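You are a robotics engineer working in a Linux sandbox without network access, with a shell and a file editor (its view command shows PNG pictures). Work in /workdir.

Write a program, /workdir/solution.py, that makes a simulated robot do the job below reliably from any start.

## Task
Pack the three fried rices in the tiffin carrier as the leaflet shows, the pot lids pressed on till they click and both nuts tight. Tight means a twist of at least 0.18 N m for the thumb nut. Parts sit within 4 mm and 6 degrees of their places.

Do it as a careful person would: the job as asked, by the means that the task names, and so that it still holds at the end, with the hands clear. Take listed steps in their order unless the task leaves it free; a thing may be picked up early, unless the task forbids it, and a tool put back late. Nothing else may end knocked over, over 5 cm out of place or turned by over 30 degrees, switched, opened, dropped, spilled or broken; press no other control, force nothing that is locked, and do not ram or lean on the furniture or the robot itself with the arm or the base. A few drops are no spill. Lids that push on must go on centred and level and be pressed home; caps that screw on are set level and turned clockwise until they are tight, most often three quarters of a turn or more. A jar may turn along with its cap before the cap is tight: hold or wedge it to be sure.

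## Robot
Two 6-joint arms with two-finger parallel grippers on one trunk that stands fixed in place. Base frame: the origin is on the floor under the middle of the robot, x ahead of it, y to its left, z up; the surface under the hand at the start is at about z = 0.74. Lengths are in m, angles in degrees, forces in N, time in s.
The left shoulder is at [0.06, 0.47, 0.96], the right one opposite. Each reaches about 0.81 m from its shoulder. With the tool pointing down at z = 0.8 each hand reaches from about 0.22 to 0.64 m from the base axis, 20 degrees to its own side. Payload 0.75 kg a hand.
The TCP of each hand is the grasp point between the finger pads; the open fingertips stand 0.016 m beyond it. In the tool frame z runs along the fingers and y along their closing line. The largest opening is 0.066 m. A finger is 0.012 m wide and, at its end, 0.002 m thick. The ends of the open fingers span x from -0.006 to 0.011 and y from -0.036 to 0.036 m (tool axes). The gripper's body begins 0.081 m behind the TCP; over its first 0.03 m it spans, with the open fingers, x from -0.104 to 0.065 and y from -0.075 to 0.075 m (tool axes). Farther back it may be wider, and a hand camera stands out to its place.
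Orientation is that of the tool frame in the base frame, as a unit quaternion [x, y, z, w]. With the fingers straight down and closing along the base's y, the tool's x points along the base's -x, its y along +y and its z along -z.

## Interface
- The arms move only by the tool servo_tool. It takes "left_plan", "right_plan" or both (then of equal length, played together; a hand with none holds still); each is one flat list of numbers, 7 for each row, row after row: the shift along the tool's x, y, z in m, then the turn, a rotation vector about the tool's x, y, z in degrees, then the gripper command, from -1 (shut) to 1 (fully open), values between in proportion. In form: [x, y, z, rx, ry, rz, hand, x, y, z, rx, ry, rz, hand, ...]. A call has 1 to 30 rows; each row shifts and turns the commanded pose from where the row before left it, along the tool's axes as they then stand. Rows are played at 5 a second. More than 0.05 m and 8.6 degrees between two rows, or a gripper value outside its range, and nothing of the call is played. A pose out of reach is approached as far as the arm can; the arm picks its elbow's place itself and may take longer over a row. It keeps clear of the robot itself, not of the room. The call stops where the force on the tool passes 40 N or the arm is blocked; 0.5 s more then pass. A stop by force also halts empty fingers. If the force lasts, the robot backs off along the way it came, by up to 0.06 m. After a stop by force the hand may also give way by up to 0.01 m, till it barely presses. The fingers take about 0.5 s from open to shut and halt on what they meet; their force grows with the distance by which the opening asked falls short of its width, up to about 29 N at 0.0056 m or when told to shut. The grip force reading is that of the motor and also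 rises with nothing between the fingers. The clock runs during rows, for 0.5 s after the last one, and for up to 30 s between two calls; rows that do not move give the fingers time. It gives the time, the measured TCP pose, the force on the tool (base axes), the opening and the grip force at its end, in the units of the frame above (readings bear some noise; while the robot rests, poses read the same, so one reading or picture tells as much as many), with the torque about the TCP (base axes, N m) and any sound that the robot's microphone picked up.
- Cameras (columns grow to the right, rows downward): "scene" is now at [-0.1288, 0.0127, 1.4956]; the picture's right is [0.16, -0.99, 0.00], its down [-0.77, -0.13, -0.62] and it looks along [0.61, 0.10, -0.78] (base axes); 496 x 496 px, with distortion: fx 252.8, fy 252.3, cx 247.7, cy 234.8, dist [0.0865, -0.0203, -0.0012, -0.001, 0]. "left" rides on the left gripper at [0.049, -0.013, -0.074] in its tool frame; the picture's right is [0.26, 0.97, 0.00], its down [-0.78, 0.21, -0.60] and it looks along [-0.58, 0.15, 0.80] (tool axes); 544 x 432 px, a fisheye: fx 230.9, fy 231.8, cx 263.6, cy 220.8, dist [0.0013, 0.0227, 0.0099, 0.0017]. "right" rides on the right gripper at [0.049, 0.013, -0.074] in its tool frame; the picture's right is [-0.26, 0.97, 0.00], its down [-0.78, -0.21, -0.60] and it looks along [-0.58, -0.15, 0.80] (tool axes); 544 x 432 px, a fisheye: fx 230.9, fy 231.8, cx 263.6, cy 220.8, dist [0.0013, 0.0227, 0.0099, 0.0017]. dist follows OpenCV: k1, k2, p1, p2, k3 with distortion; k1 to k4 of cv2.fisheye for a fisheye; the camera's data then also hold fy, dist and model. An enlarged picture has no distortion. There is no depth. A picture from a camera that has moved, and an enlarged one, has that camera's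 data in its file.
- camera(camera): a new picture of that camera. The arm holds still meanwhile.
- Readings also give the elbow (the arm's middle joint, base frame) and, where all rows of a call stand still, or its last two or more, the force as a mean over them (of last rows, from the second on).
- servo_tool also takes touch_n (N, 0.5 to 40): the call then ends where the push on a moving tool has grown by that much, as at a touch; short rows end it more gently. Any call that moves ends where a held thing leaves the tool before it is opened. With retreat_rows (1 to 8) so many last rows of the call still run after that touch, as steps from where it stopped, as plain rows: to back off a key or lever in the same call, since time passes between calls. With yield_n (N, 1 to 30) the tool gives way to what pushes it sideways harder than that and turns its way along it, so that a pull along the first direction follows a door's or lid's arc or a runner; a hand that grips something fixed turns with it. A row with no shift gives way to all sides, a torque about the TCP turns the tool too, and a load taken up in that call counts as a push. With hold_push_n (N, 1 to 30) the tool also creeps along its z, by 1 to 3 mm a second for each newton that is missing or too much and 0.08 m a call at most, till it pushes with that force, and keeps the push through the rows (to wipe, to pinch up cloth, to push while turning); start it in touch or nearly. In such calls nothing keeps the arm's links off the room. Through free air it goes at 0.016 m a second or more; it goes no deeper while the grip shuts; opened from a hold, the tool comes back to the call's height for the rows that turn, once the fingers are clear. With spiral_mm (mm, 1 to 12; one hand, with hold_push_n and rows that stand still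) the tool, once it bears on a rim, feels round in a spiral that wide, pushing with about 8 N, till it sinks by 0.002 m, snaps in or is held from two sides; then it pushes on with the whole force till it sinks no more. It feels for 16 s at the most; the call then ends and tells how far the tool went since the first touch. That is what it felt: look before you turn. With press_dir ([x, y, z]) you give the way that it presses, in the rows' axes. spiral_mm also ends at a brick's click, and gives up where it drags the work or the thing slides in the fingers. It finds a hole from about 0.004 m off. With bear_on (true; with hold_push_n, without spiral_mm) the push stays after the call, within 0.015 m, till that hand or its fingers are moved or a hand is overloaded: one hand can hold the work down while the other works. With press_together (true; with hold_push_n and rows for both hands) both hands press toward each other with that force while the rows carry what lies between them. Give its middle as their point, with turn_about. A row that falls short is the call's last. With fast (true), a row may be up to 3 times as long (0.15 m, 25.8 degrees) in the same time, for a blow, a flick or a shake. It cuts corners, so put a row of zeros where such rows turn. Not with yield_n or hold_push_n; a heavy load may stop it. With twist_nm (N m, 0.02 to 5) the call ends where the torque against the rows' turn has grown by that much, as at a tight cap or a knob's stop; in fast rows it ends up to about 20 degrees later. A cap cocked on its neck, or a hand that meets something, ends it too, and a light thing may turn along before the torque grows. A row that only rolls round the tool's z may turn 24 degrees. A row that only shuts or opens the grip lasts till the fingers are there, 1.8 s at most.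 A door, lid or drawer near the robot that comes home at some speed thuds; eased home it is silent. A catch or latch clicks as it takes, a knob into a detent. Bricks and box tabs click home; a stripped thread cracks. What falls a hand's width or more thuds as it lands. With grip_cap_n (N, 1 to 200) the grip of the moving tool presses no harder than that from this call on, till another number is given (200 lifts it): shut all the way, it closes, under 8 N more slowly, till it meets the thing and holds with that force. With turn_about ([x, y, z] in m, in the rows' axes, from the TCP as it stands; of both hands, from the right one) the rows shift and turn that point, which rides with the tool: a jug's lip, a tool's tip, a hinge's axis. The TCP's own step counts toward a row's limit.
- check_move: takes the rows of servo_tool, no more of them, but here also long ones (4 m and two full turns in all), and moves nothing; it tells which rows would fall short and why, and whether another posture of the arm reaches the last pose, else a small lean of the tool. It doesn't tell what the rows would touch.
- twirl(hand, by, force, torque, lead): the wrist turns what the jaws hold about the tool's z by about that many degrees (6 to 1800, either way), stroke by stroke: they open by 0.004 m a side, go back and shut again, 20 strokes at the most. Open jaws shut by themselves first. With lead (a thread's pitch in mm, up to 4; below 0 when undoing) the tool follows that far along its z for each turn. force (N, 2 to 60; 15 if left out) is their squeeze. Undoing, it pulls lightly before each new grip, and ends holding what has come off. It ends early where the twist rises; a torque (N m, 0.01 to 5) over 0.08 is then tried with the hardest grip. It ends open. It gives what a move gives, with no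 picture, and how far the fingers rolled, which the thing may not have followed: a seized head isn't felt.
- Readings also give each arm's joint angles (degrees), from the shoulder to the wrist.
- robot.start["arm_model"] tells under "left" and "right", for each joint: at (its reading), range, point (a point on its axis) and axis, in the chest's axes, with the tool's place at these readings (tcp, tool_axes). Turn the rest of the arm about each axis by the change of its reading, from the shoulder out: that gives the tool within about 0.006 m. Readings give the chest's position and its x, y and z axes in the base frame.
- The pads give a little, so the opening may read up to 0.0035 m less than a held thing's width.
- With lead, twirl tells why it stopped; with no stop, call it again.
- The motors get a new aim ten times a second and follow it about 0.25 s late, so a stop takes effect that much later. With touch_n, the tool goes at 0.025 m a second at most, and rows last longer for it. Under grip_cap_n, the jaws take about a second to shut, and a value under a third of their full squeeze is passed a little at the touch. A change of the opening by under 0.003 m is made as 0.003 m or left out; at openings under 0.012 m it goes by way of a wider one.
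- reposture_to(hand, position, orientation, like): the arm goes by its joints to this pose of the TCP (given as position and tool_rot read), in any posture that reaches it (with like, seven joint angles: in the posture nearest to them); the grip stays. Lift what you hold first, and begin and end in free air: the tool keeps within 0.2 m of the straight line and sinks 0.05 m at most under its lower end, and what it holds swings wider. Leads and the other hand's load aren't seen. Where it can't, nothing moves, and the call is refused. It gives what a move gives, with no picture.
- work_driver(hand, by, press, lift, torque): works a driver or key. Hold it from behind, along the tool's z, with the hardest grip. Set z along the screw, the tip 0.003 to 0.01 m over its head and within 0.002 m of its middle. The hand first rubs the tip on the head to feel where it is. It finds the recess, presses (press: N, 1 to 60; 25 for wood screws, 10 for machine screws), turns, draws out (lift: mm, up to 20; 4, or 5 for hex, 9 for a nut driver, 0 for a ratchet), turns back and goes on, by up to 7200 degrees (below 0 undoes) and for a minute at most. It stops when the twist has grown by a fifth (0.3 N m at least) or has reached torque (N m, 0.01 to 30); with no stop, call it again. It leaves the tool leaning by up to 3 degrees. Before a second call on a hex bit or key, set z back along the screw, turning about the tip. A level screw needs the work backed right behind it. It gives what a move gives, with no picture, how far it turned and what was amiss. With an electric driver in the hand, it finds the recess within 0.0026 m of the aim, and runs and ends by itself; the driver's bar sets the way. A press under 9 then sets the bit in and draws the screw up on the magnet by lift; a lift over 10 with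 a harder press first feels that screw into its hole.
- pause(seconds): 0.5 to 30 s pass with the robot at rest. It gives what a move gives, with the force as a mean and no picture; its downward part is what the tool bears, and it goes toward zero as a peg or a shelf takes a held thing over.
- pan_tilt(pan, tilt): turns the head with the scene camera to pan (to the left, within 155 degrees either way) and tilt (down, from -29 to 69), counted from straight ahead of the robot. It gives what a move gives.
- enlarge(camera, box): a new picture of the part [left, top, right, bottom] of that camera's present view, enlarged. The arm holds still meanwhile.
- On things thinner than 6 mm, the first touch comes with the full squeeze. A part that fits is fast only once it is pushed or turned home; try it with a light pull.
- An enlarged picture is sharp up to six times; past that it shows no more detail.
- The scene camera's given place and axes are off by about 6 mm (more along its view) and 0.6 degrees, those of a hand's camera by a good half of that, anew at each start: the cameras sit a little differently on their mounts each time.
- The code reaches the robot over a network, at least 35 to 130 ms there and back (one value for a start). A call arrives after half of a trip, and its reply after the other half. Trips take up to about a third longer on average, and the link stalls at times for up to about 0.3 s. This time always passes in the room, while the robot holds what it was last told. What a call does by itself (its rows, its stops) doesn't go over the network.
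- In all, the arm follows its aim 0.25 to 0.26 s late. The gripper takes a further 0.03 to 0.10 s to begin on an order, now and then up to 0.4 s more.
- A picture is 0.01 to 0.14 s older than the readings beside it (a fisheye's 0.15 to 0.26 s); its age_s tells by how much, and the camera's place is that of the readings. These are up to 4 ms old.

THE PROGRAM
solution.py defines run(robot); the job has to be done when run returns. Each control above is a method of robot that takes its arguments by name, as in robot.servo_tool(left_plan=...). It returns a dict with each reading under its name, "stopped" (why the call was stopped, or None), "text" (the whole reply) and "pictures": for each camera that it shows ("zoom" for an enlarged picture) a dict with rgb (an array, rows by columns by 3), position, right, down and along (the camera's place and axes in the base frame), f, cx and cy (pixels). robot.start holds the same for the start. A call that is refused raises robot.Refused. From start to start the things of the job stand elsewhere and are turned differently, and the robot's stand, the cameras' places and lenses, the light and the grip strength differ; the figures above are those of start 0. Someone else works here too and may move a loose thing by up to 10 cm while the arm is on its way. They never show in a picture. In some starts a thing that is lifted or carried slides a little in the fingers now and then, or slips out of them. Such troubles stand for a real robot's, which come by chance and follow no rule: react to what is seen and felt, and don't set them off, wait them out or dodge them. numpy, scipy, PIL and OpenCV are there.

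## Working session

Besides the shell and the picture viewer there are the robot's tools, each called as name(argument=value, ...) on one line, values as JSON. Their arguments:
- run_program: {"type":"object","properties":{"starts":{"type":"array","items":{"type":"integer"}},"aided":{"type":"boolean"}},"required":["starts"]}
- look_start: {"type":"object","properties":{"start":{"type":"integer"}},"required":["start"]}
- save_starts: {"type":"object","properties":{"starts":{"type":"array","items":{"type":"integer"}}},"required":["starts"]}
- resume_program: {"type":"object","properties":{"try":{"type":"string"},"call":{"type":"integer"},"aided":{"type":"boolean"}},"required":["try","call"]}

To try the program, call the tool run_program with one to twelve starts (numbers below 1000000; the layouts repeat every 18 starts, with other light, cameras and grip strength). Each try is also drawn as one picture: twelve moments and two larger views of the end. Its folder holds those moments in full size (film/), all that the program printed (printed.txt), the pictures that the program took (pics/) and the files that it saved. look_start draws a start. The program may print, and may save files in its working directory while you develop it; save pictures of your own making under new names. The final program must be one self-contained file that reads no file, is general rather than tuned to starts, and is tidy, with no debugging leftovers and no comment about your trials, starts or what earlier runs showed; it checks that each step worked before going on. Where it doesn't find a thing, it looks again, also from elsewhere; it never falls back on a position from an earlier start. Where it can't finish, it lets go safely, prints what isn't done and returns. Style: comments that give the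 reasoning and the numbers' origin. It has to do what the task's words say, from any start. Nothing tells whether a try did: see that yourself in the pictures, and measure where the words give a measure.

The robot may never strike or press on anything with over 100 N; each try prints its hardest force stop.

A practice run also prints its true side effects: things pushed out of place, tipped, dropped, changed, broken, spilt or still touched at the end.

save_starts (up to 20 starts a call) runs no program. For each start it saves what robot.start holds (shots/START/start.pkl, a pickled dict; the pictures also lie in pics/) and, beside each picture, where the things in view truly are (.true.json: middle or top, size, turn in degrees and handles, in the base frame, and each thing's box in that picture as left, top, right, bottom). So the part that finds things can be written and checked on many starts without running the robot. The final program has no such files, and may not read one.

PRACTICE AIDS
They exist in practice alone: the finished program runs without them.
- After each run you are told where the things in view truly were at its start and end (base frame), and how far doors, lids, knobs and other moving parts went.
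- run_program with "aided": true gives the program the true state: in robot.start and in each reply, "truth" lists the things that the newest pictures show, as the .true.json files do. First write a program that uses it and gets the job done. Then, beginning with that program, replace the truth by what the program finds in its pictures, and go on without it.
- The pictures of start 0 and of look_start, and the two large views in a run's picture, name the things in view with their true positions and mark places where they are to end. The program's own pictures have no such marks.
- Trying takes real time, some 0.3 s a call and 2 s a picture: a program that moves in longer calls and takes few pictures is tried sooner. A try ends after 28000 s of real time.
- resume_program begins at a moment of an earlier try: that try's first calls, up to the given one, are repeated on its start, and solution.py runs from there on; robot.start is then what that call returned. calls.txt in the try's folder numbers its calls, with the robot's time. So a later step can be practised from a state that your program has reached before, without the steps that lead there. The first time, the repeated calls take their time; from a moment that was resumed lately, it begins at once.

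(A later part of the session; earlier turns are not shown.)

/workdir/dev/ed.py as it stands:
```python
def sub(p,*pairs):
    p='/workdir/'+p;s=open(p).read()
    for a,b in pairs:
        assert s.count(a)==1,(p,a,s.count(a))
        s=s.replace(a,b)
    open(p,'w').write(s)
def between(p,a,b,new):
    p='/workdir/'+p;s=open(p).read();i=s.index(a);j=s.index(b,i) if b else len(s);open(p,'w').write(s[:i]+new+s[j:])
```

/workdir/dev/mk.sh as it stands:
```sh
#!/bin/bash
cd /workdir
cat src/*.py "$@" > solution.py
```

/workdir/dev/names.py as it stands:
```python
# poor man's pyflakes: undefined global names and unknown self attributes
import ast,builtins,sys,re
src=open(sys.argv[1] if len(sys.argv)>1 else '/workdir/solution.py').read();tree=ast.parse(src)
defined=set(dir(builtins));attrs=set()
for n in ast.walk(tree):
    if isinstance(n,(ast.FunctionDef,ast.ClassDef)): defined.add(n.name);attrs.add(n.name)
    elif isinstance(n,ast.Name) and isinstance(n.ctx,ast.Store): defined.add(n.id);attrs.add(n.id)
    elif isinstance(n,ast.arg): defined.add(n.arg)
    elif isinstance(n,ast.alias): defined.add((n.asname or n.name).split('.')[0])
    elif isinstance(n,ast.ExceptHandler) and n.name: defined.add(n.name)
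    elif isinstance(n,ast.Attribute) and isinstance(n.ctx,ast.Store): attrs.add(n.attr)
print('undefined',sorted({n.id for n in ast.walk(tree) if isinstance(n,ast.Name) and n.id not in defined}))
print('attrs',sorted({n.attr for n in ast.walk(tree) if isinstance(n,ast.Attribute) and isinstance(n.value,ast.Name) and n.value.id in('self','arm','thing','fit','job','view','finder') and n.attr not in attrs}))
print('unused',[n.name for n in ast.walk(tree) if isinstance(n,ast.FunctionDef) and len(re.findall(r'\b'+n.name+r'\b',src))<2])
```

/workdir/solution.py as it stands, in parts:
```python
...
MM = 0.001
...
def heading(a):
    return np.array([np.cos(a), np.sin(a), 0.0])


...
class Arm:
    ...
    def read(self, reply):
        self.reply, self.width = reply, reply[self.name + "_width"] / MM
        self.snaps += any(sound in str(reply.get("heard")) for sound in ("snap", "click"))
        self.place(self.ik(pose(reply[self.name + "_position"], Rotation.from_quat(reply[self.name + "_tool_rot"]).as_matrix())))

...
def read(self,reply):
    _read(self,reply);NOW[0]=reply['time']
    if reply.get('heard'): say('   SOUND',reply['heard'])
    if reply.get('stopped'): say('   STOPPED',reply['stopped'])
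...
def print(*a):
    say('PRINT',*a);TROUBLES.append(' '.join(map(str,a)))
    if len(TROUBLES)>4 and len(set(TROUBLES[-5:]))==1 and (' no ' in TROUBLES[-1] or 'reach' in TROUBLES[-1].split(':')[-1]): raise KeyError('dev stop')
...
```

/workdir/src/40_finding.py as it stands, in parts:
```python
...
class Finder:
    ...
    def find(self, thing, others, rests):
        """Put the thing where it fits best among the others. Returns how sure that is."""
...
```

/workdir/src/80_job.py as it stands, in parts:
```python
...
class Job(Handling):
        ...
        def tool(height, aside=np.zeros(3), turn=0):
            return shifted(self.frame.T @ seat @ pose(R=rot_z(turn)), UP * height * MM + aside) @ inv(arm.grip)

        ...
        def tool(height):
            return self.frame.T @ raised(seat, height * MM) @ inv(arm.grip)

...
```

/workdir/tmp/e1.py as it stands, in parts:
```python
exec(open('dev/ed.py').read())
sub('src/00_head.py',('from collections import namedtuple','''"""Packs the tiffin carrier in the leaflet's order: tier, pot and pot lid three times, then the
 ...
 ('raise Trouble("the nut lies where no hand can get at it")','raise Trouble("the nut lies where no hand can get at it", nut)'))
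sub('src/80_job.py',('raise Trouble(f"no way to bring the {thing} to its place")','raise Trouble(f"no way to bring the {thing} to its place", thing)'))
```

```bash
cd /workdir && cat src/20_shapes.py src/25_parts.py
```

```text
# ---------------------------------------------------------------- shapes
class Shape:
    """A rigid thing as a few primitives in its own frame. They are given in mm and kept in m.

    It knows its edges (to find it in pictures), what it hides from a camera,
    and the distance to its solid (to keep the hands clear of it).
    """

    def __init__(self, step=1.0):
        self.step = step * MM
        self.points, self.tangents, self.cloud = np.zeros((3, 0, 3))
        self.cones, self.tubes, self.boxes, self.hulls = [], [], [], []

    def _edge(self, points, tangents):
        self.points = np.vstack([self.points, points * MM])
        self.tangents = np.vstack([self.tangents, unit(tangents)])

    def _solid(self, points):
        self.cloud = np.vstack([self.cloud, np.array(points) * MM])
        self.low, self.high = self.cloud.min(0), self.cloud.max(0)
        self.middle, self.radius = (self.low + self.high) / 2, norm(self.high - self.low) / 2

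    def line(self, *corners):
        for a, b in zip(np.array(corners, float), np.array(corners[1:], float)):
            n = max(2, int(norm(b - a) * MM / self.step))
            self._edge(a + np.outer((np.arange(n) + 0.5) / n, b - a), np.tile(b - a, (n, 1)))

    def circle(self, r, z, at=(0, 0), arc=(0, 2 * np.pi)):
        span = arc[1] - arc[0]
        n = max(int(r * MM * span / self.step), int(span * 5), 2)
        a = arc[0] + span * (np.arange(n) + 0.5) / n
        c, s = np.cos(a), np.sin(a)
        self._edge(np.c_[at[0] + r * c, at[1] + r * s, np.full(n, z)], np.c_[-s, c, 0 * a])

    def outline(self, circles, z):
        """A belt round circles (x, y, r), which are listed anticlockwise."""
        normals = []
        for (x0, y0, r0), (x1, y1, r1) in zip(circles, circles[1:] + circles[:1]):
            normals.append(np.arctan2(y1 - y0, x1 - x0) - np.arccos((r0 - r1) / np.hypot(x1 - x0, y1 - y0)))
            self.line([x0, y0, z] + r0 * heading(normals[-1]), [x1, y1, z] + r1 * heading(normals[-1]))
        for (x, y, r), a, b in zip(circles, np.roll(normals, 1), normals):
            self.circle(r, z, (x, y), (a, a + (b - a) % (2 * np.pi)))

    def sides(self, r0, z0, r1, z1, at=(0, 0)):
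        """The two outlines of an upright cone; they move with the viewpoint."""
        self.cones.append((r0 * MM, z0 * MM, r1 * MM, z1 * MM, np.array(at) * MM))

    def tube(self, r, z0, z1, at=(0, 0), bore=0.0):
        self.tubes.append((r * MM, z0 * MM, z1 * MM, np.array(at) * MM, bore * MM))
        turns = np.linspace(0, 2 * np.pi, 4 * int(r / 5 + 1), endpoint=False)
        levels = np.linspace(z0, z1, 2 + int((z1 - z0) / max(10, r)))
        self._solid([[*at, z] + r * heading(a) for a in turns for z in levels])

    def cylinder(self, r, z0, z1, at=(0, 0)):
        self.circle(r, z0, at)
        self.circle(r, z1, at)
        self.sides(r, z0, r, z1, at)
        self.tube(r, z0, z1, at)

    def box(self, xs, ys, zs):
        low, high = np.sort([xs, ys, zs]).T
        self.boxes.append((low * MM, high * MM))
        grid = np.array(list(product(*(np.linspace(a, b, min(2 + int((b - a) / 12), 14)) for a, b in zip(low, high)))))
        self._solid(grid[((grid == low) | (grid == high)).sum(1) >= 2])

    def hull(self, corners):
        self.hulls.append(np.unique(ConvexHull(np.array(corners) * MM).equations.round(6), axis=0))
        self._solid(corners)

    def edges(self, eye):
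        """Edge points and their tangents as seen from eye (own frame)."""
        P, D = [self.points], [self.tangents]
        for r0, z0, r1, z1, at in self.cones:
            v = eye[:2] - at
            r_eye = r0 + (r1 - r0) * (eye[2] - z0) / (z1 - z0)
            if norm(v) <= abs(r_eye) * 1.02:
                continue
            n = max(3, int(abs(z1 - z0) / self.step))
            for sign in (-1, 1):
                u = heading(np.arctan2(v[1], v[0]) + sign * np.arccos(r_eye / norm(v)))
                a, b = np.r_[at, z0] + r0 * u, np.r_[at, z1] + r1 * u
                P.append(a + np.outer((np.arange(n) + 0.5) / n, b - a))
                D.append(np.tile(unit(b - a), (n, 1)))
        return np.vstack(P), np.vstack(D)

    def hides(self, points, eye, slack):
        """Which sight lines from points to eye (own frame) pass through the solid,
        made smaller by slack so that a thing does not hide its own edges."""
        d = eye - points
        d[np.abs(d) < 1e-9] = 1e-9
        hidden = np.zeros(len(points), bool)

        def slab(low, high, p, d):
            t0, t1 = (low - p) / d, (high - p) / d
            return np.maximum(np.minimum(t0, t1).max(1), 0), np.minimum(np.maximum(t0, t1).min(1), 1)

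        t0, t1 = slab(self.low + min(slack, 0), self.high - min(slack, 0), points, d)
        near = np.flatnonzero(t0 < t1)
        if not len(near):
            return hidden
        p, d = points[near], d[near]
        hit = np.zeros(len(near), bool)
        for low, high in self.boxes:
            t0, t1 = slab(low + slack, high - slack, p, d)
            hit |= t0 < t1
        a = (d[:, :2] ** 2).sum(1)
        for r, z0, z1, at, bore in self.tubes:
            t0, t1 = slab(z0 + slack, z1 - slack, p[:, 2:], d[:, 2:])
            o = p[:, :2] - at
            closest = np.clip(-(o * d[:, :2]).sum(1) / a, t0, t1)
            r_at = [norm(o + t[:, None] * d[:, :2], axis=1) for t in (closest, t0, t1)]
            hit |= (t0 < t1) & (r_at[0] < r - slack) & (np.maximum(r_at[1], r_at[2]) > bore + slack)
        for planes in self.hulls:
            rate = d @ planes[:, :3].T
            t = -(p @ planes[:, :3].T + planes[:, 3] + slack) / np.where(rate == 0, 1e-12, rate)
            hit |= np.where(rate < 0, t, 0).max(1).clip(0) < np.where(rate >= 0, t, 1).min(1).clip(max=1)
        hidden[near] = hit
        return hidden

    def distance(self, p):
        """Signed distance from points (own frame) to the solid."""
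        best = np.full(len(p), np.inf)

        def outside(gaps):
            return norm(np.maximum(gaps, 0), axis=1) + np.minimum(gaps.max(1), 0)

        for low, high in self.boxes:
            best = np.minimum(best, outside(np.maximum(low - p, p - high)))
        for r, z0, z1, at, bore in self.tubes:
            rho = np.hypot(p[:, 0] - at[0], p[:, 1] - at[1])
            side = np.maximum(rho - r, bore - rho) if bore else rho - r
            best = np.minimum(best, outside(np.c_[side, np.maximum(z0 - p[:, 2], p[:, 2] - z1)]))
        for planes in self.hulls:
            best = np.minimum(best, (p @ planes[:, :3].T + planes[:, 3]).max(1))
        return best
# ---------------------------------------------------------------- the parts
# All sizes are in mm, measured from close-up pictures. A part's origin is the middle of its underside.
ROD = 76        # the rods, and the holes for them, lie this far from the carrier's axis
BOTH = (-1, 1)


def make_tier():
    s = Shape()
    s.circle(60, 49.5)
    s.circle(57.1, 49.5)
    s.circle(60, 4.3)
    s.sides(60, 4.3, 60, 48)
    s.tube(60, 4.3, 49.5, bore=57.1)
    s.tube(59, 4.3, 26)                                 # the rice
    s.tube(55.5, 0, 4.3)                                # the foot
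    s.circle(21.4, 28)                                  # the well for the pot
    s.circle(19, 28)
    for k in BOTH:                                      # the lugs
        s.line([-12, k * 62, 43], [-12, k * 84, 43])
        s.line([12, k * 62, 43], [12, k * 84, 43])
        s.line([-8, k * 89, 43], [8, k * 89, 43])
        s.circle(5.5, 43, (0, k * ROD))
        s.box((-12, 12), (k * 59, k * 89), (40, 43))
    return s


def make_pot():
    s = Shape()
    s.cylinder(18, 1.5, 34)
    s.circle(16.5, 34)
    s.tube(16.5, 0, 1.5)
    return s


def make_cap():
    s = Shape()
    s.cylinder(20.6, 0, 9.6)
    return s


def make_lid():
    s = Shape()
    s.cylinder(60, 5.5, 8.8)
    s.tube(55.5, 0, 5.5)
    s.tube(35, 8.8, 11.5)
    s.cylinder(10.3, 13.6, 29.6)                        # the knob
    return s


def make_frame():
    s = Shape()
    s.circle(60.3, 7.1)
    s.circle(56.4, 7.1)
    s.outline([(0, 0, 66.3), (0, -ROD, 15.2), (90.8, -41.5, 4), (90.8, 41.5, 4), (0, ROD, 15.2)], 3.7)
    s.tube(66, 0, 3.7)
    for k in BOTH:
        at = (0, k * ROD)
        s.tube(15, 0, 3.7, at)
        s.cylinder(5, 4, 171, at)
        s.sides(2.9, 172, 2.9, 186, at)                 # the threaded tip
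        s.circle(1.9, 188, at)
        s.tube(2.9, 171, 187.5, at)
        s.line([82 + k * 9, -39, 70], [82 + k * 9, 39, 70])
        s.line([77, k * 43, 70], [87, k * 43, 70])
    s.line([73, -39, 4], [73, 39, 4])                   # the cutlery holder
    s.box((73, 91), (-43, 43), (0, 70))
    s.circle(4.2, 70, (82, 30))
    s.circle(4.2, 70, (82, 8))
    s.line([79.4, -32.6, 70], [84.6, -32.6, 70], [84.6, -19.4, 70], [79.4, -19.4, 70], [79.4, -32.6, 70])
    return s


def make_handle():
    s = Shape()
    s.outline([(0, -78, 11), (0, 78, 11)], 3.8)
    s.box((-11, 11), (-84, 84), (0, 3.8))
    for k in BOTH:
        s.circle(3.2, 3.8, (0, k * ROD))
        s.line([-7, k * 42.4, 4], [-7, k * 42.4, 41], [7, k * 42.4, 41], [7, k * 42.4, 4])
        s.box((-7, 7), (k * 40, k * 42.4), (3.8, 41))
    s.box((-7.5, 7.5), (-40, 40), (29.5, 44.5))         # the grip
    return s


def make_nut():
    s = Shape(0.6)
    s.cylinder(13, 5.5, 14)
    s.circle(3.1, 0)
    s.circle(3.1, 14)
    s.cylinder(6.8, 0, 5.5)
    return s


def make_stick():
    s = Shape()
    s.sides(1.5, 0, 2.8, 30)
    s.sides(2.8, 30, 3.5, 180)
    s.circle(1.5, 0)
    s.circle(3.5, 168)                                  # the brass end
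    s.circle(3.5, 180)
    s.tube(1.5, 0, 20)
    s.tube(2.4, 20, 90)
    s.tube(3, 90, 180)
    return s


def make_paddle():
    s = Shape()
    blade = np.array([[0, 17 * np.sin(a), 128 - 23 * np.cos(a)] for a in np.linspace(0.37, 2 * np.pi - 0.37, 20)])
    faces = [blade + [2 * k, 0, 0] for k in BOTH]
    for face, k in zip(faces, BOTH):
        s.line([2 * k, 6, 0], *face, [2 * k, -6, 0])
    s.box((-2, 2), (-6, 6), (0, 149))
    s.hull(np.vstack(faces))
    return s


def make_board():
    """The board with its cutlery rack. The origin is the middle of its top."""
    s = Shape(3)
    s.line([-170, -410, 0], [170, -410, 0], [170, 410, 0], [-170, 410, 0], [-170, -410, 0])
    s.line([-170, -410, -8], [-170, 410, -8])
    s.box((-170, 170), (-410, 410), (-9, 0))
    corners = [(118, -375), (152, -375), (152, -235), (118, -235), (118, -375)]
    for z in (0, 45):
        s.line(*[[x, y, z] for x, y in corners])
    for x, y in corners[:4]:
        s.line([x, y, 0], [x, y, 45])
    s.box((118, 152), (-375, -235), (0, 45))
    return s


SHAPES = {"tier": make_tier(), "pot": make_pot(), "cap": make_cap(), "lid": make_lid(), "frame": make_frame(),
          "handle": make_handle(), "nut": make_nut(), "stick": make_stick(), "paddle": make_paddle(),
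          "board": make_board()}

CUTLERY, SMALL = ("stick", "paddle"), ("pot", "cap", "nut")

TIPS = np.array([3.5, 0, 16]) * MM      # the middle of the fingertips in the tool frame


@lru_cache(None)
def fingers(opening):
    """The fingers and their rail in the tool frame, at an opening in mm. They are
    wedges, whose inner faces part by 6 degrees each behind the tips."""
    s = Shape(0.5)
    for k in BOTH:
        def finger(*corners):
            return [[x, k * (opening / 2 + y), z] for x, y, z in corners]
        s.line(*finger((7.7, 0, 16), (-0.6, -0.1, 15.6)))
        s.line(*finger((-1.7, 0.06, 14), (-23.1, 6.08, -45)))
        s.line(*finger((8.7, 2.03, 16), (15.8, 18.05, -20)))
        s.line(*finger((1.6, 2.08, -4), (-13.3, 6.22, -45)))
        s.line(*finger((2.9, 2.15, -4), (8.3, 5.06, -32)))
        s.hull(finger((8, 0, 16), (-1, 0, 16), (8.7, 2, 16), (-1, 2, 16), (18, 5.6, -38), (19, 26, -38),
                      (-26, 7.5, -56), (-20, 26, -56), (18, 7.5, -56)))
        s.hull(finger(*[(x, y, z) for x, z in ((18, -38), (27, -45), (27, -53), (20, -60), (20, -81), (-26, -81), (-26, -56))
                        for y in ((16 - z) * 0.105, 27)]))
    s.box((-30, 26), (-75, 75), (-95, -81))
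    return s


def make_body():
    """The rest of the hand in the tool frame."""
    s = Shape()
    s.box((-30, 30), (-75, 75), (-95, -81))             # the rail
    s.box((-45, 30), (-32, 32), (-215, -95))            # motor and wrist
    s.box((-110, -45), (-22, 22), (-140, -88))          # a mount on the far side
    s.box((30, 66), (-26, 26), (-105, -72))             # the hand camera
    return s


BODY = make_body()


class Thing:
    """A shape at a pose in the base frame."""

    def __init__(self, kind, T, shape=None, colour=None):
        self.kind, self.T, self.colour = kind, T, colour
        self.shape = shape or SHAPES[kind]
        self.level = True       # known to stand flat, so that only its place and turn are in doubt
        self.failures = []      # the places at which it could not be seen again, or not be reached

    def __repr__(self):
        return f"{self.colour} {self.kind}" if self.colour else self.kind

    @property
    def p(self):
        return self.T[:3, 3]

    @property
    def middle(self):
        return apply(self.T, self.shape.middle)

    @property
    def cloud(self):
        return apply(self.T, self.shape.cloud)
```

```bash
cd /workdir && cat src/40_finding.py; bash dev/mk.sh; python dev/names.py; awk 'length>140' solution.py | wc -l; grep -n -i "trial\|earlier run\|start [0-9]\|layout\|debug" solution.py; python -m pyflakes solution.py 2>/dev/null | head
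```

```text
# ---------------------------------------------------------------- finding things in a picture
BOARD_TOP = 0.749                   # the task's 0.74 and the board's 9 mm. The cameras are fitted to this level.
BOARD_HALF = np.array([170, 410]) * MM
SURE = 0.42                         # share of its edges that a thing must show. A wrong guess gets up to 0.35.
# Colours as log(red / green) and log(green / blue), less those of the board. Each runs between
# two ends, as the light changes; brass goes pale where it shines.
BRASS = [(-0.3, 0.02), (0.03, 0.75)]
TINTS = {"red": [(0.27, -0.1), (0.6, 0.03)], "yellow": [(0.02, 0.5), (0.06, 0.95)], "green": [(-0.48, 0.08), (-0.3, 0.35)],
         "cap": [(-0.25, -0.32), (-0.17, -0.2)], "lid": [(-0.23, -0.25), (-0.15, -0.12)], "nut": BRASS, "stick": BRASS}
# A ring (r, z) on each kind that shows its colour.
PAINT = {"tier": (60, 25), "pot": (18, 17), "cap": (12, 5), "lid": (40, 7), "nut": (8, 10), "stick": (1.5, 174)}
# The tilts (degrees) of a thing that hangs over the board's edge and bears on the table, 9 mm lower.
OVERHANG = {"nut": 16, "cap": 23, "pot": 20, "tier": 9}
# The tilts at which a thing can lie anywhere: a nut on rim and collar, on its rim, or on its head.
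LYING = {"nut": (48, 90, 180), "stick": (90,), "paddle": (90,)}
# Those at which a thing may come to rest after a fall.
LEANING = {"tier": (10, 20, 30), "lid": (10, 20, 30), "cap": (25, 45), "pot": (25, 90), "nut": (20,), "stick": (76, 104)}


def all_round(values, normals):
    """The mean of values over an outline's points, but poorer where one direction has no
    share in it. A straight edge thus does not pass for a small round thing seen edge-on."""
    weights = (normals @ np.transpose([heading(a)[:2] for a in rad([0, 45, 90, 135])])) ** 4 + 0.02
    return (values.mean(-1) + (values @ weights / weights.sum(0)).min(-1)) / 2


def in_sight(eye, points, things):
    """Which points no thing hides from eye."""
    free = np.ones(len(points), bool)
    for thing in things:
        back = inv(thing.T)
        free[free] = ~thing.shape.hides(apply(back, points[free]), apply(back, eye), -2 * MM)
    return free


def tint(view, points):
    logs = np.log(sample(view.smooth, view.project(points)[None])[0])
    return np.median(logs[:, :2] - logs[:, 1:], 0)


class Finder:
    """Looks for things all over the board and the table round it, in one view."""

    def __init__(self, view, board_pose, wide=None):
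        """The board's own tint is taken from the view, or from a wide one of the same camera."""
        self.view, self.board_pose, wide = view, board_pose, wide or view
        wood = apply(board_pose, [[x, y, 0] for x, y in product(*np.linspace(-0.9, 0.9, 25) * BOARD_HALF[:, None])])
        wood = wood[wide.shows(wide.project(wood))]
        self.wood = tint(wide, wood) if len(wood) else np.zeros(2)

    def likeness(self, thing):
        """How well the thing's colour fits, from 0.4 to 1."""
        if thing.kind not in PAINT:
            return 1.0
        r, z = PAINT[thing.kind]
        ring = np.array([r * heading(a) + z * UP for a in np.linspace(0, 2 * np.pi, 40)]) * MM
        shown = ~thing.shape.hides(ring, apply(inv(thing.T), self.view.T[:3, 3]), 0.3 * MM)
        seen = tint(self.view, apply(thing.T, ring[shown] if shown.any() else ring)) - self.wood
        off = norm(np.linspace(*TINTS[thing.colour or thing.kind], 9) - seen, axis=1).min()
        return np.clip(1.3 - 3 * off, 0.4, 1)

    def sweep(self, thing, R, z, places):
        """Edge scores of a thing turned by R, with its origin at level z and its middle over each
        of places (board axes). Its outline is worked out once for each patch of 0.12 m."""
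        view, scores = self.view, np.zeros(len(places))
        origins = apply(self.board_pose, np.c_[places - (R @ thing.shape.middle)[:2], np.full(len(places), z)])
        patches = np.floor(places / 0.12) @ [1, 100] + np.where(view.shows(view.project(origins)), 0, np.nan)
        for patch in np.unique(patches[np.isfinite(patches)]):
            here = origins[patches == patch]
            thing.T = pose(here.mean(0), self.board_pose[:3, :3] @ R)
            fit, pixel = Fit([view], [thing], []), norm(thing.p - view.T[:3, 3]) / view.f[0]
            fit.pick(max(3, thing.shape.radius / pixel / 5), margin=-200)
            for (_, _, P, _), (_, _, _, normals, _) in zip(fit.picked, fit.linearise()):
                uv = view.project(apply(thing.T, P) + (here - thing.p)[:, None]).round().astype(int)
                maps = view.edge_maps(int(np.clip(min(thing.shape.radius / 4.5, 6 * MM) / pixel, 3, 9)) | 1)
                found = maps[edge_way(normals), uv[..., 1].clip(0, view.height - 1), uv[..., 0].clip(0, view.width - 1)]
                scores[patches == patch] = all_round(found * view.shows(uv) / 255, normals)
        return scores, origins

    def rests(self, thing, others, leaning=False):
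        """The ways in which a thing can rest: its turn, its origin's level, and at which places.
        Those that are leaning, on a neighbour, are only tried for what has been dropped."""
        kind, step = thing.kind, np.clip(thing.shape.radius / 5, 3 * MM, 5 * MM)
        places = np.array(list(product(*(np.arange(-h - 0.06, h + 0.12, step) for h in BOARD_HALF))))
        places = places[in_sight(self.view.T[:3, 3], apply(self.board_pose, np.c_[places, np.full(len(places), 8 * MM)]), others)]
        beyond, size, table = (np.abs(places) - BOARD_HALF).max(1), thing.shape.high[0], -9 * MM

        def rest(R, floor, allowed):
            return R, floor - (thing.shape.cloud @ R[2]).min(), places[allowed]

        upright = [rot_z(a) for a in rad(np.arange(0, {"frame": 360, "handle": 180}.get(kind, 1), 12))]
        lying = [rot_z(a) @ rot_y(rad(tilt)) for tilt in (LEANING if leaning else LYING).get(kind, ())
                 for a in rad(np.arange(0, 360 if tilt < 180 else 1, 6 if kind in CUTLERY else 30))]
        for R in upright * (kind not in CUTLERY and not leaning) + lying:
            yield rest(R, 0, beyond < 5 * MM)
            yield rest(R, table, beyond > (0.85 if R[2, 2] == 1 else 0.2) * size)
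        for axis, sign in product((0, 1), BOTH) if kind in OVERHANG and not leaning else ():
            over, R = sign * places[:, axis] - BOARD_HALF[axis], rot(cross(UP, sign * np.eye(3)[axis]) * rad(OVERHANG[kind]))
            yield rest(R, table, (over > -6 * MM) & (over < size) & (beyond < size))

    @staticmethod
    def taken(thing, others):
        """Whether the place is that of a small thing that looks alike, or lies in a tier that stands on the board."""
        inside = (t.shape.distance(apply(inv(t.T), thing.cloud)) < -2 * MM for t in others if t.kind == "tier")
        return (any(t.kind in ("cap", "nut", "stick") and norm(t.middle - thing.middle) < 20 * MM for t in others)
                or thing.cloud[:, 2].min() < BOARD_TOP + MM and any(points.mean() > 0.15 for points in inside))

    def shown(self, thing, others):
        """The share of a thing that lies in the view and is not hidden by others."""
        points = thing.cloud + 3 * MM * UP
        return (in_sight(self.view.T[:3, 3], points, others) & self.view.shows(self.view.project(points))).mean()

    def lift_out(self, thing):
        """One view cannot tell how far away a thing is. If it would stick in the board, it has to be nearer."""
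        way = self.view.T[:3, 3] - thing.middle
        for _ in range(12):
            points = apply(inv(self.board_pose), thing.cloud)
            if ((np.abs(points[:, :2]) < BOARD_HALF - 3 * MM).all(1) & (points[:, 2] < -0.5 * MM)).any():
                thing.T = shifted(thing.T, way / way[2] * MM)

    def settle(self, thing, others, shift, turn):
        """Fit a thing from where it is thought to be. Returns how sure that is, from 0 to 1."""
        for share in (1, 0.3):
            floor, tilt = thing.cloud[:, 2].min(), 0 if thing.level else turn / 2
            freedom = Freedom([thing], thing.middle, share * spread((shift, shift, 0), (tilt, tilt, turn)))
            fit = Fit([self.view], [thing], [freedom], others, gap=3).search(600).refine()
            thing.T = raised(thing.T, floor - thing.cloud[:, 2].min())
            self.lift_out(thing)
        if self.taken(thing, others) or fit.seen[thing] < 12:
            return 0
        sure = all_round(fit.hit, fit.normals) * self.likeness(thing)
        if thing.cloud[:, 2].min() < BOARD_TOP + MM:    # mostly hidden, it would have so few edges that they fit anywhere
            sure *= min(2 * self.shown(thing, others), 1)
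        if sum(norm(thing.middle - p) < 0.02 for p in thing.failures) > 1:      # any other fair place comes first
            sure = min(sure, SURE + 0.03 + 0.02 * sure)
        return sure

    def find(self, thing, others, rests):
        """Put the thing where it fits best among the others. Returns how sure that is."""
        guesses, results = [], [(0, thing.T)]
        for R, z, places in rests:
            scores, origins = self.sweep(thing, R, z, places)
            for _ in range(min(6, len(scores))):
                k = scores.argmax()
                thing.T = pose(origins[k], self.board_pose[:3, :3] @ R)
                if not self.taken(thing, others):
                    guesses.append((scores[k] * self.likeness(thing), thing.T, (3, 8) if len(places) > 1 else (0.3, 0.5)))
                scores = np.where(norm(origins - origins[k], axis=1) < 0.015, -1, scores)
        for _, T, doubt in sorted(guesses, key=lambda g: -g[0]):
            if len(results) <= 12 and sum(norm(T[:3, 3] - U[:3, 3]) < 0.025 for _, U in results[1:]) < 6:
                thing.T, thing.level = T, tilt_of(T) < rad(1)
                results.append((self.settle(thing, others, *doubt) - 0.02 * (not thing.level), thing.T))
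        sure, thing.T = max(results, key=lambda r: r[0])
        thing.level = tilt_of(thing.T) < rad(1)
        if thing.kind == "tier" and sure > 0:       # so far only its round body has counted
            body, turns = thing.T, []
            for yaw in rad(np.arange(0, 180, 5)):
                thing.T = body @ pose(R=rot_z(yaw))
                turns.append((Fit([self.view], [thing], [], others, gap=2).refine((1.5,)).near, thing.T))
            thing.T = max(turns, key=lambda t: t[0])[1]
            sure = self.settle(thing, others, 1.5, 3)
        return sure

    def best(self, thing, others, groups):
        """Like find, with the best of some groups of rests."""
        sure, thing.T, thing.level = max(((self.find(thing, others, rests), thing.T, thing.level) for rests in groups), key=lambda f: f[0])
        return sure


def find_board(view):
    """The board's pose. The camera's height and tilt are corrected on its outline."""
    board, finder = Thing("board", pose()), Finder(view, pose([0.45, 0.05, BOARD_TOP]))
    places, guesses = np.array(list(product(np.arange(-0.15, 0.15, 0.005), repeat=2))), []
    for R in [rot_z(a) for a in rad(np.arange(-12, 12.1, 1))]:
        scores, origins = finder.sweep(board, R, 0, places)
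        guesses.append((scores.max(), pose(origins[scores.argmax()], R)))
    board.T = max(guesses, key=lambda g: g[0])[1]
    freedoms = [Freedom([board], board.p, spread((8, 8, 0), (0, 0, 1))), Freedom([view], view.T[:3, 3], spread(5, 0.4))]
    return board if Fit([view], [board], freedoms).search().refine().score > SURE else None
undefined []
attrs []
unused ['__repr__']
1
```

```bash
cd /workdir && cat > /tmp/e4.py <<'EOF'
exec(open('dev/ed.py').read())
sub('src/40_finding.py',
('''        sure, thing.T, thing.level = max(((self.find(thing, others, rests), thing.T, thing.level) for rests in groups), key=lambda f: f[0])
''','''        found = [(self.find(thing, others, rests), thing.T, thing.level) for rests in groups]
        sure, thing.T, thing.level = max(found, key=lambda f: f[0])
''')) if max(map(len,open('src/40_finding.py')))>140 else None
EOF
awk 'length>140' solution.py; python /tmp/e4.py; bash dev/mk.sh; awk 'length>140' solution.py; python dev/names.py; python -c "
import importlib.util as u;s=u.spec_from_file_location('s','solution.py');m=u.module_from_spec(s);s.loader.exec_module(m);print(m.run, m.GAUGE_ZERO+[*m.OFFERS[3],17])"; tail -16 solution.py; cp solution.py old/pure_020.py; df -h /workdir | tail -1
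```

```text
            return [tool(h, size * (0.4 + 1.8 * s) * MM * heading(4 * np.pi * s), turn) for h, s, turn in zip(heights, a, swing)] + [tool(depth)]
            return [tool(h, size * (0.4 + 1.8 * s) * MM * heading(4 * np.pi * s), turn) for h, s, turn in zip(heights, a, swing)] + [tool(depth)]
undefined []
attrs []
unused ['__repr__']
<function run at 0x7f7f053f49a0> [-0.4  0.7 17. ]


def run(robot):
    job = Job(robot)
    steps = [("finding the parts", job.survey), ("bringing the frame within reach", job.bring_frame_near)]
    for colour in TIERS:
        steps += [(f"the {colour} tier", partial(job.pack_tier, colour)), (f"the {colour} pot", partial(job.pack_pot, colour)),
                  (f"the {colour} pot's lid", job.pack_cap)]
    steps += [("the carrier lid", job.pack_lid), ("the handle", job.pack_handle),
              ("the left nut", partial(job.pack_nut, 1)), ("the right nut", partial(job.pack_nut, -1)),
              ("the first chopstick", partial(job.stow, "stick", 30)), ("the second chopstick", partial(job.stow, "stick", 8)),
              ("the paddle", partial(job.stow, "paddle", -26))]
    while steps and job.attempt(*steps[0]):
        steps.pop(0)
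    job.withdraw(failed=bool(steps))
    print("Not done: " + ", ".join(name for name, _ in steps) if steps else "The carrier is packed.")
/dev/vda        252G  8.9G   73G  11% /
```

```bash
cd /workdir && cat > /tmp/e5.py <<'EOF'
exec(open('dev/ed.py').read())
sub('src/80_job.py',
('''            return [tool(h, size * (0.4 + 1.8 * s) * MM * heading(4 * np.pi * s), turn) for h, s, turn in zip(heights, a, swing)] + [tool(depth)]
''','''            spiral = [size * (0.4 + 1.8 * s) * MM * heading(4 * np.pi * s) for s in a]
            return [tool(*step) for step in zip(heights, spiral, swing)] + [tool(depth)]
'''))
EOF
python /tmp/e5.py; bash dev/mk.sh; awk 'length>140' solution.py; python dev/names.py; grep -n -A8 "def feel" solution.py; cp solution.py old/pure_020.py; wc solution.py
```

```text
undefined []
attrs []
unused ['__repr__']
2065:        def feel(depth, size):
2066-            """Bearing lightly on the rim, it is led round, and turned to and fro if it has two holes."""
2067-            a = np.linspace(0, 1, 21)
2068-            swing = rad(0.9) * size * np.sin(7 * np.pi * a) * (len(points) > 1)
2069-            heights = np.interp(a, (0, 0.3), (min(height(), depth + 8), depth))
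2070-            spiral = [size * (0.4 + 1.8 * s) * MM * heading(4 * np.pi * s) for s in a]
2071-            return [tool(*step) for step in zip(heights, spiral, swing)] + [tool(depth)]
2072-
2073-        for _ in range(24):
  2437  16735 127018 solution.py
```

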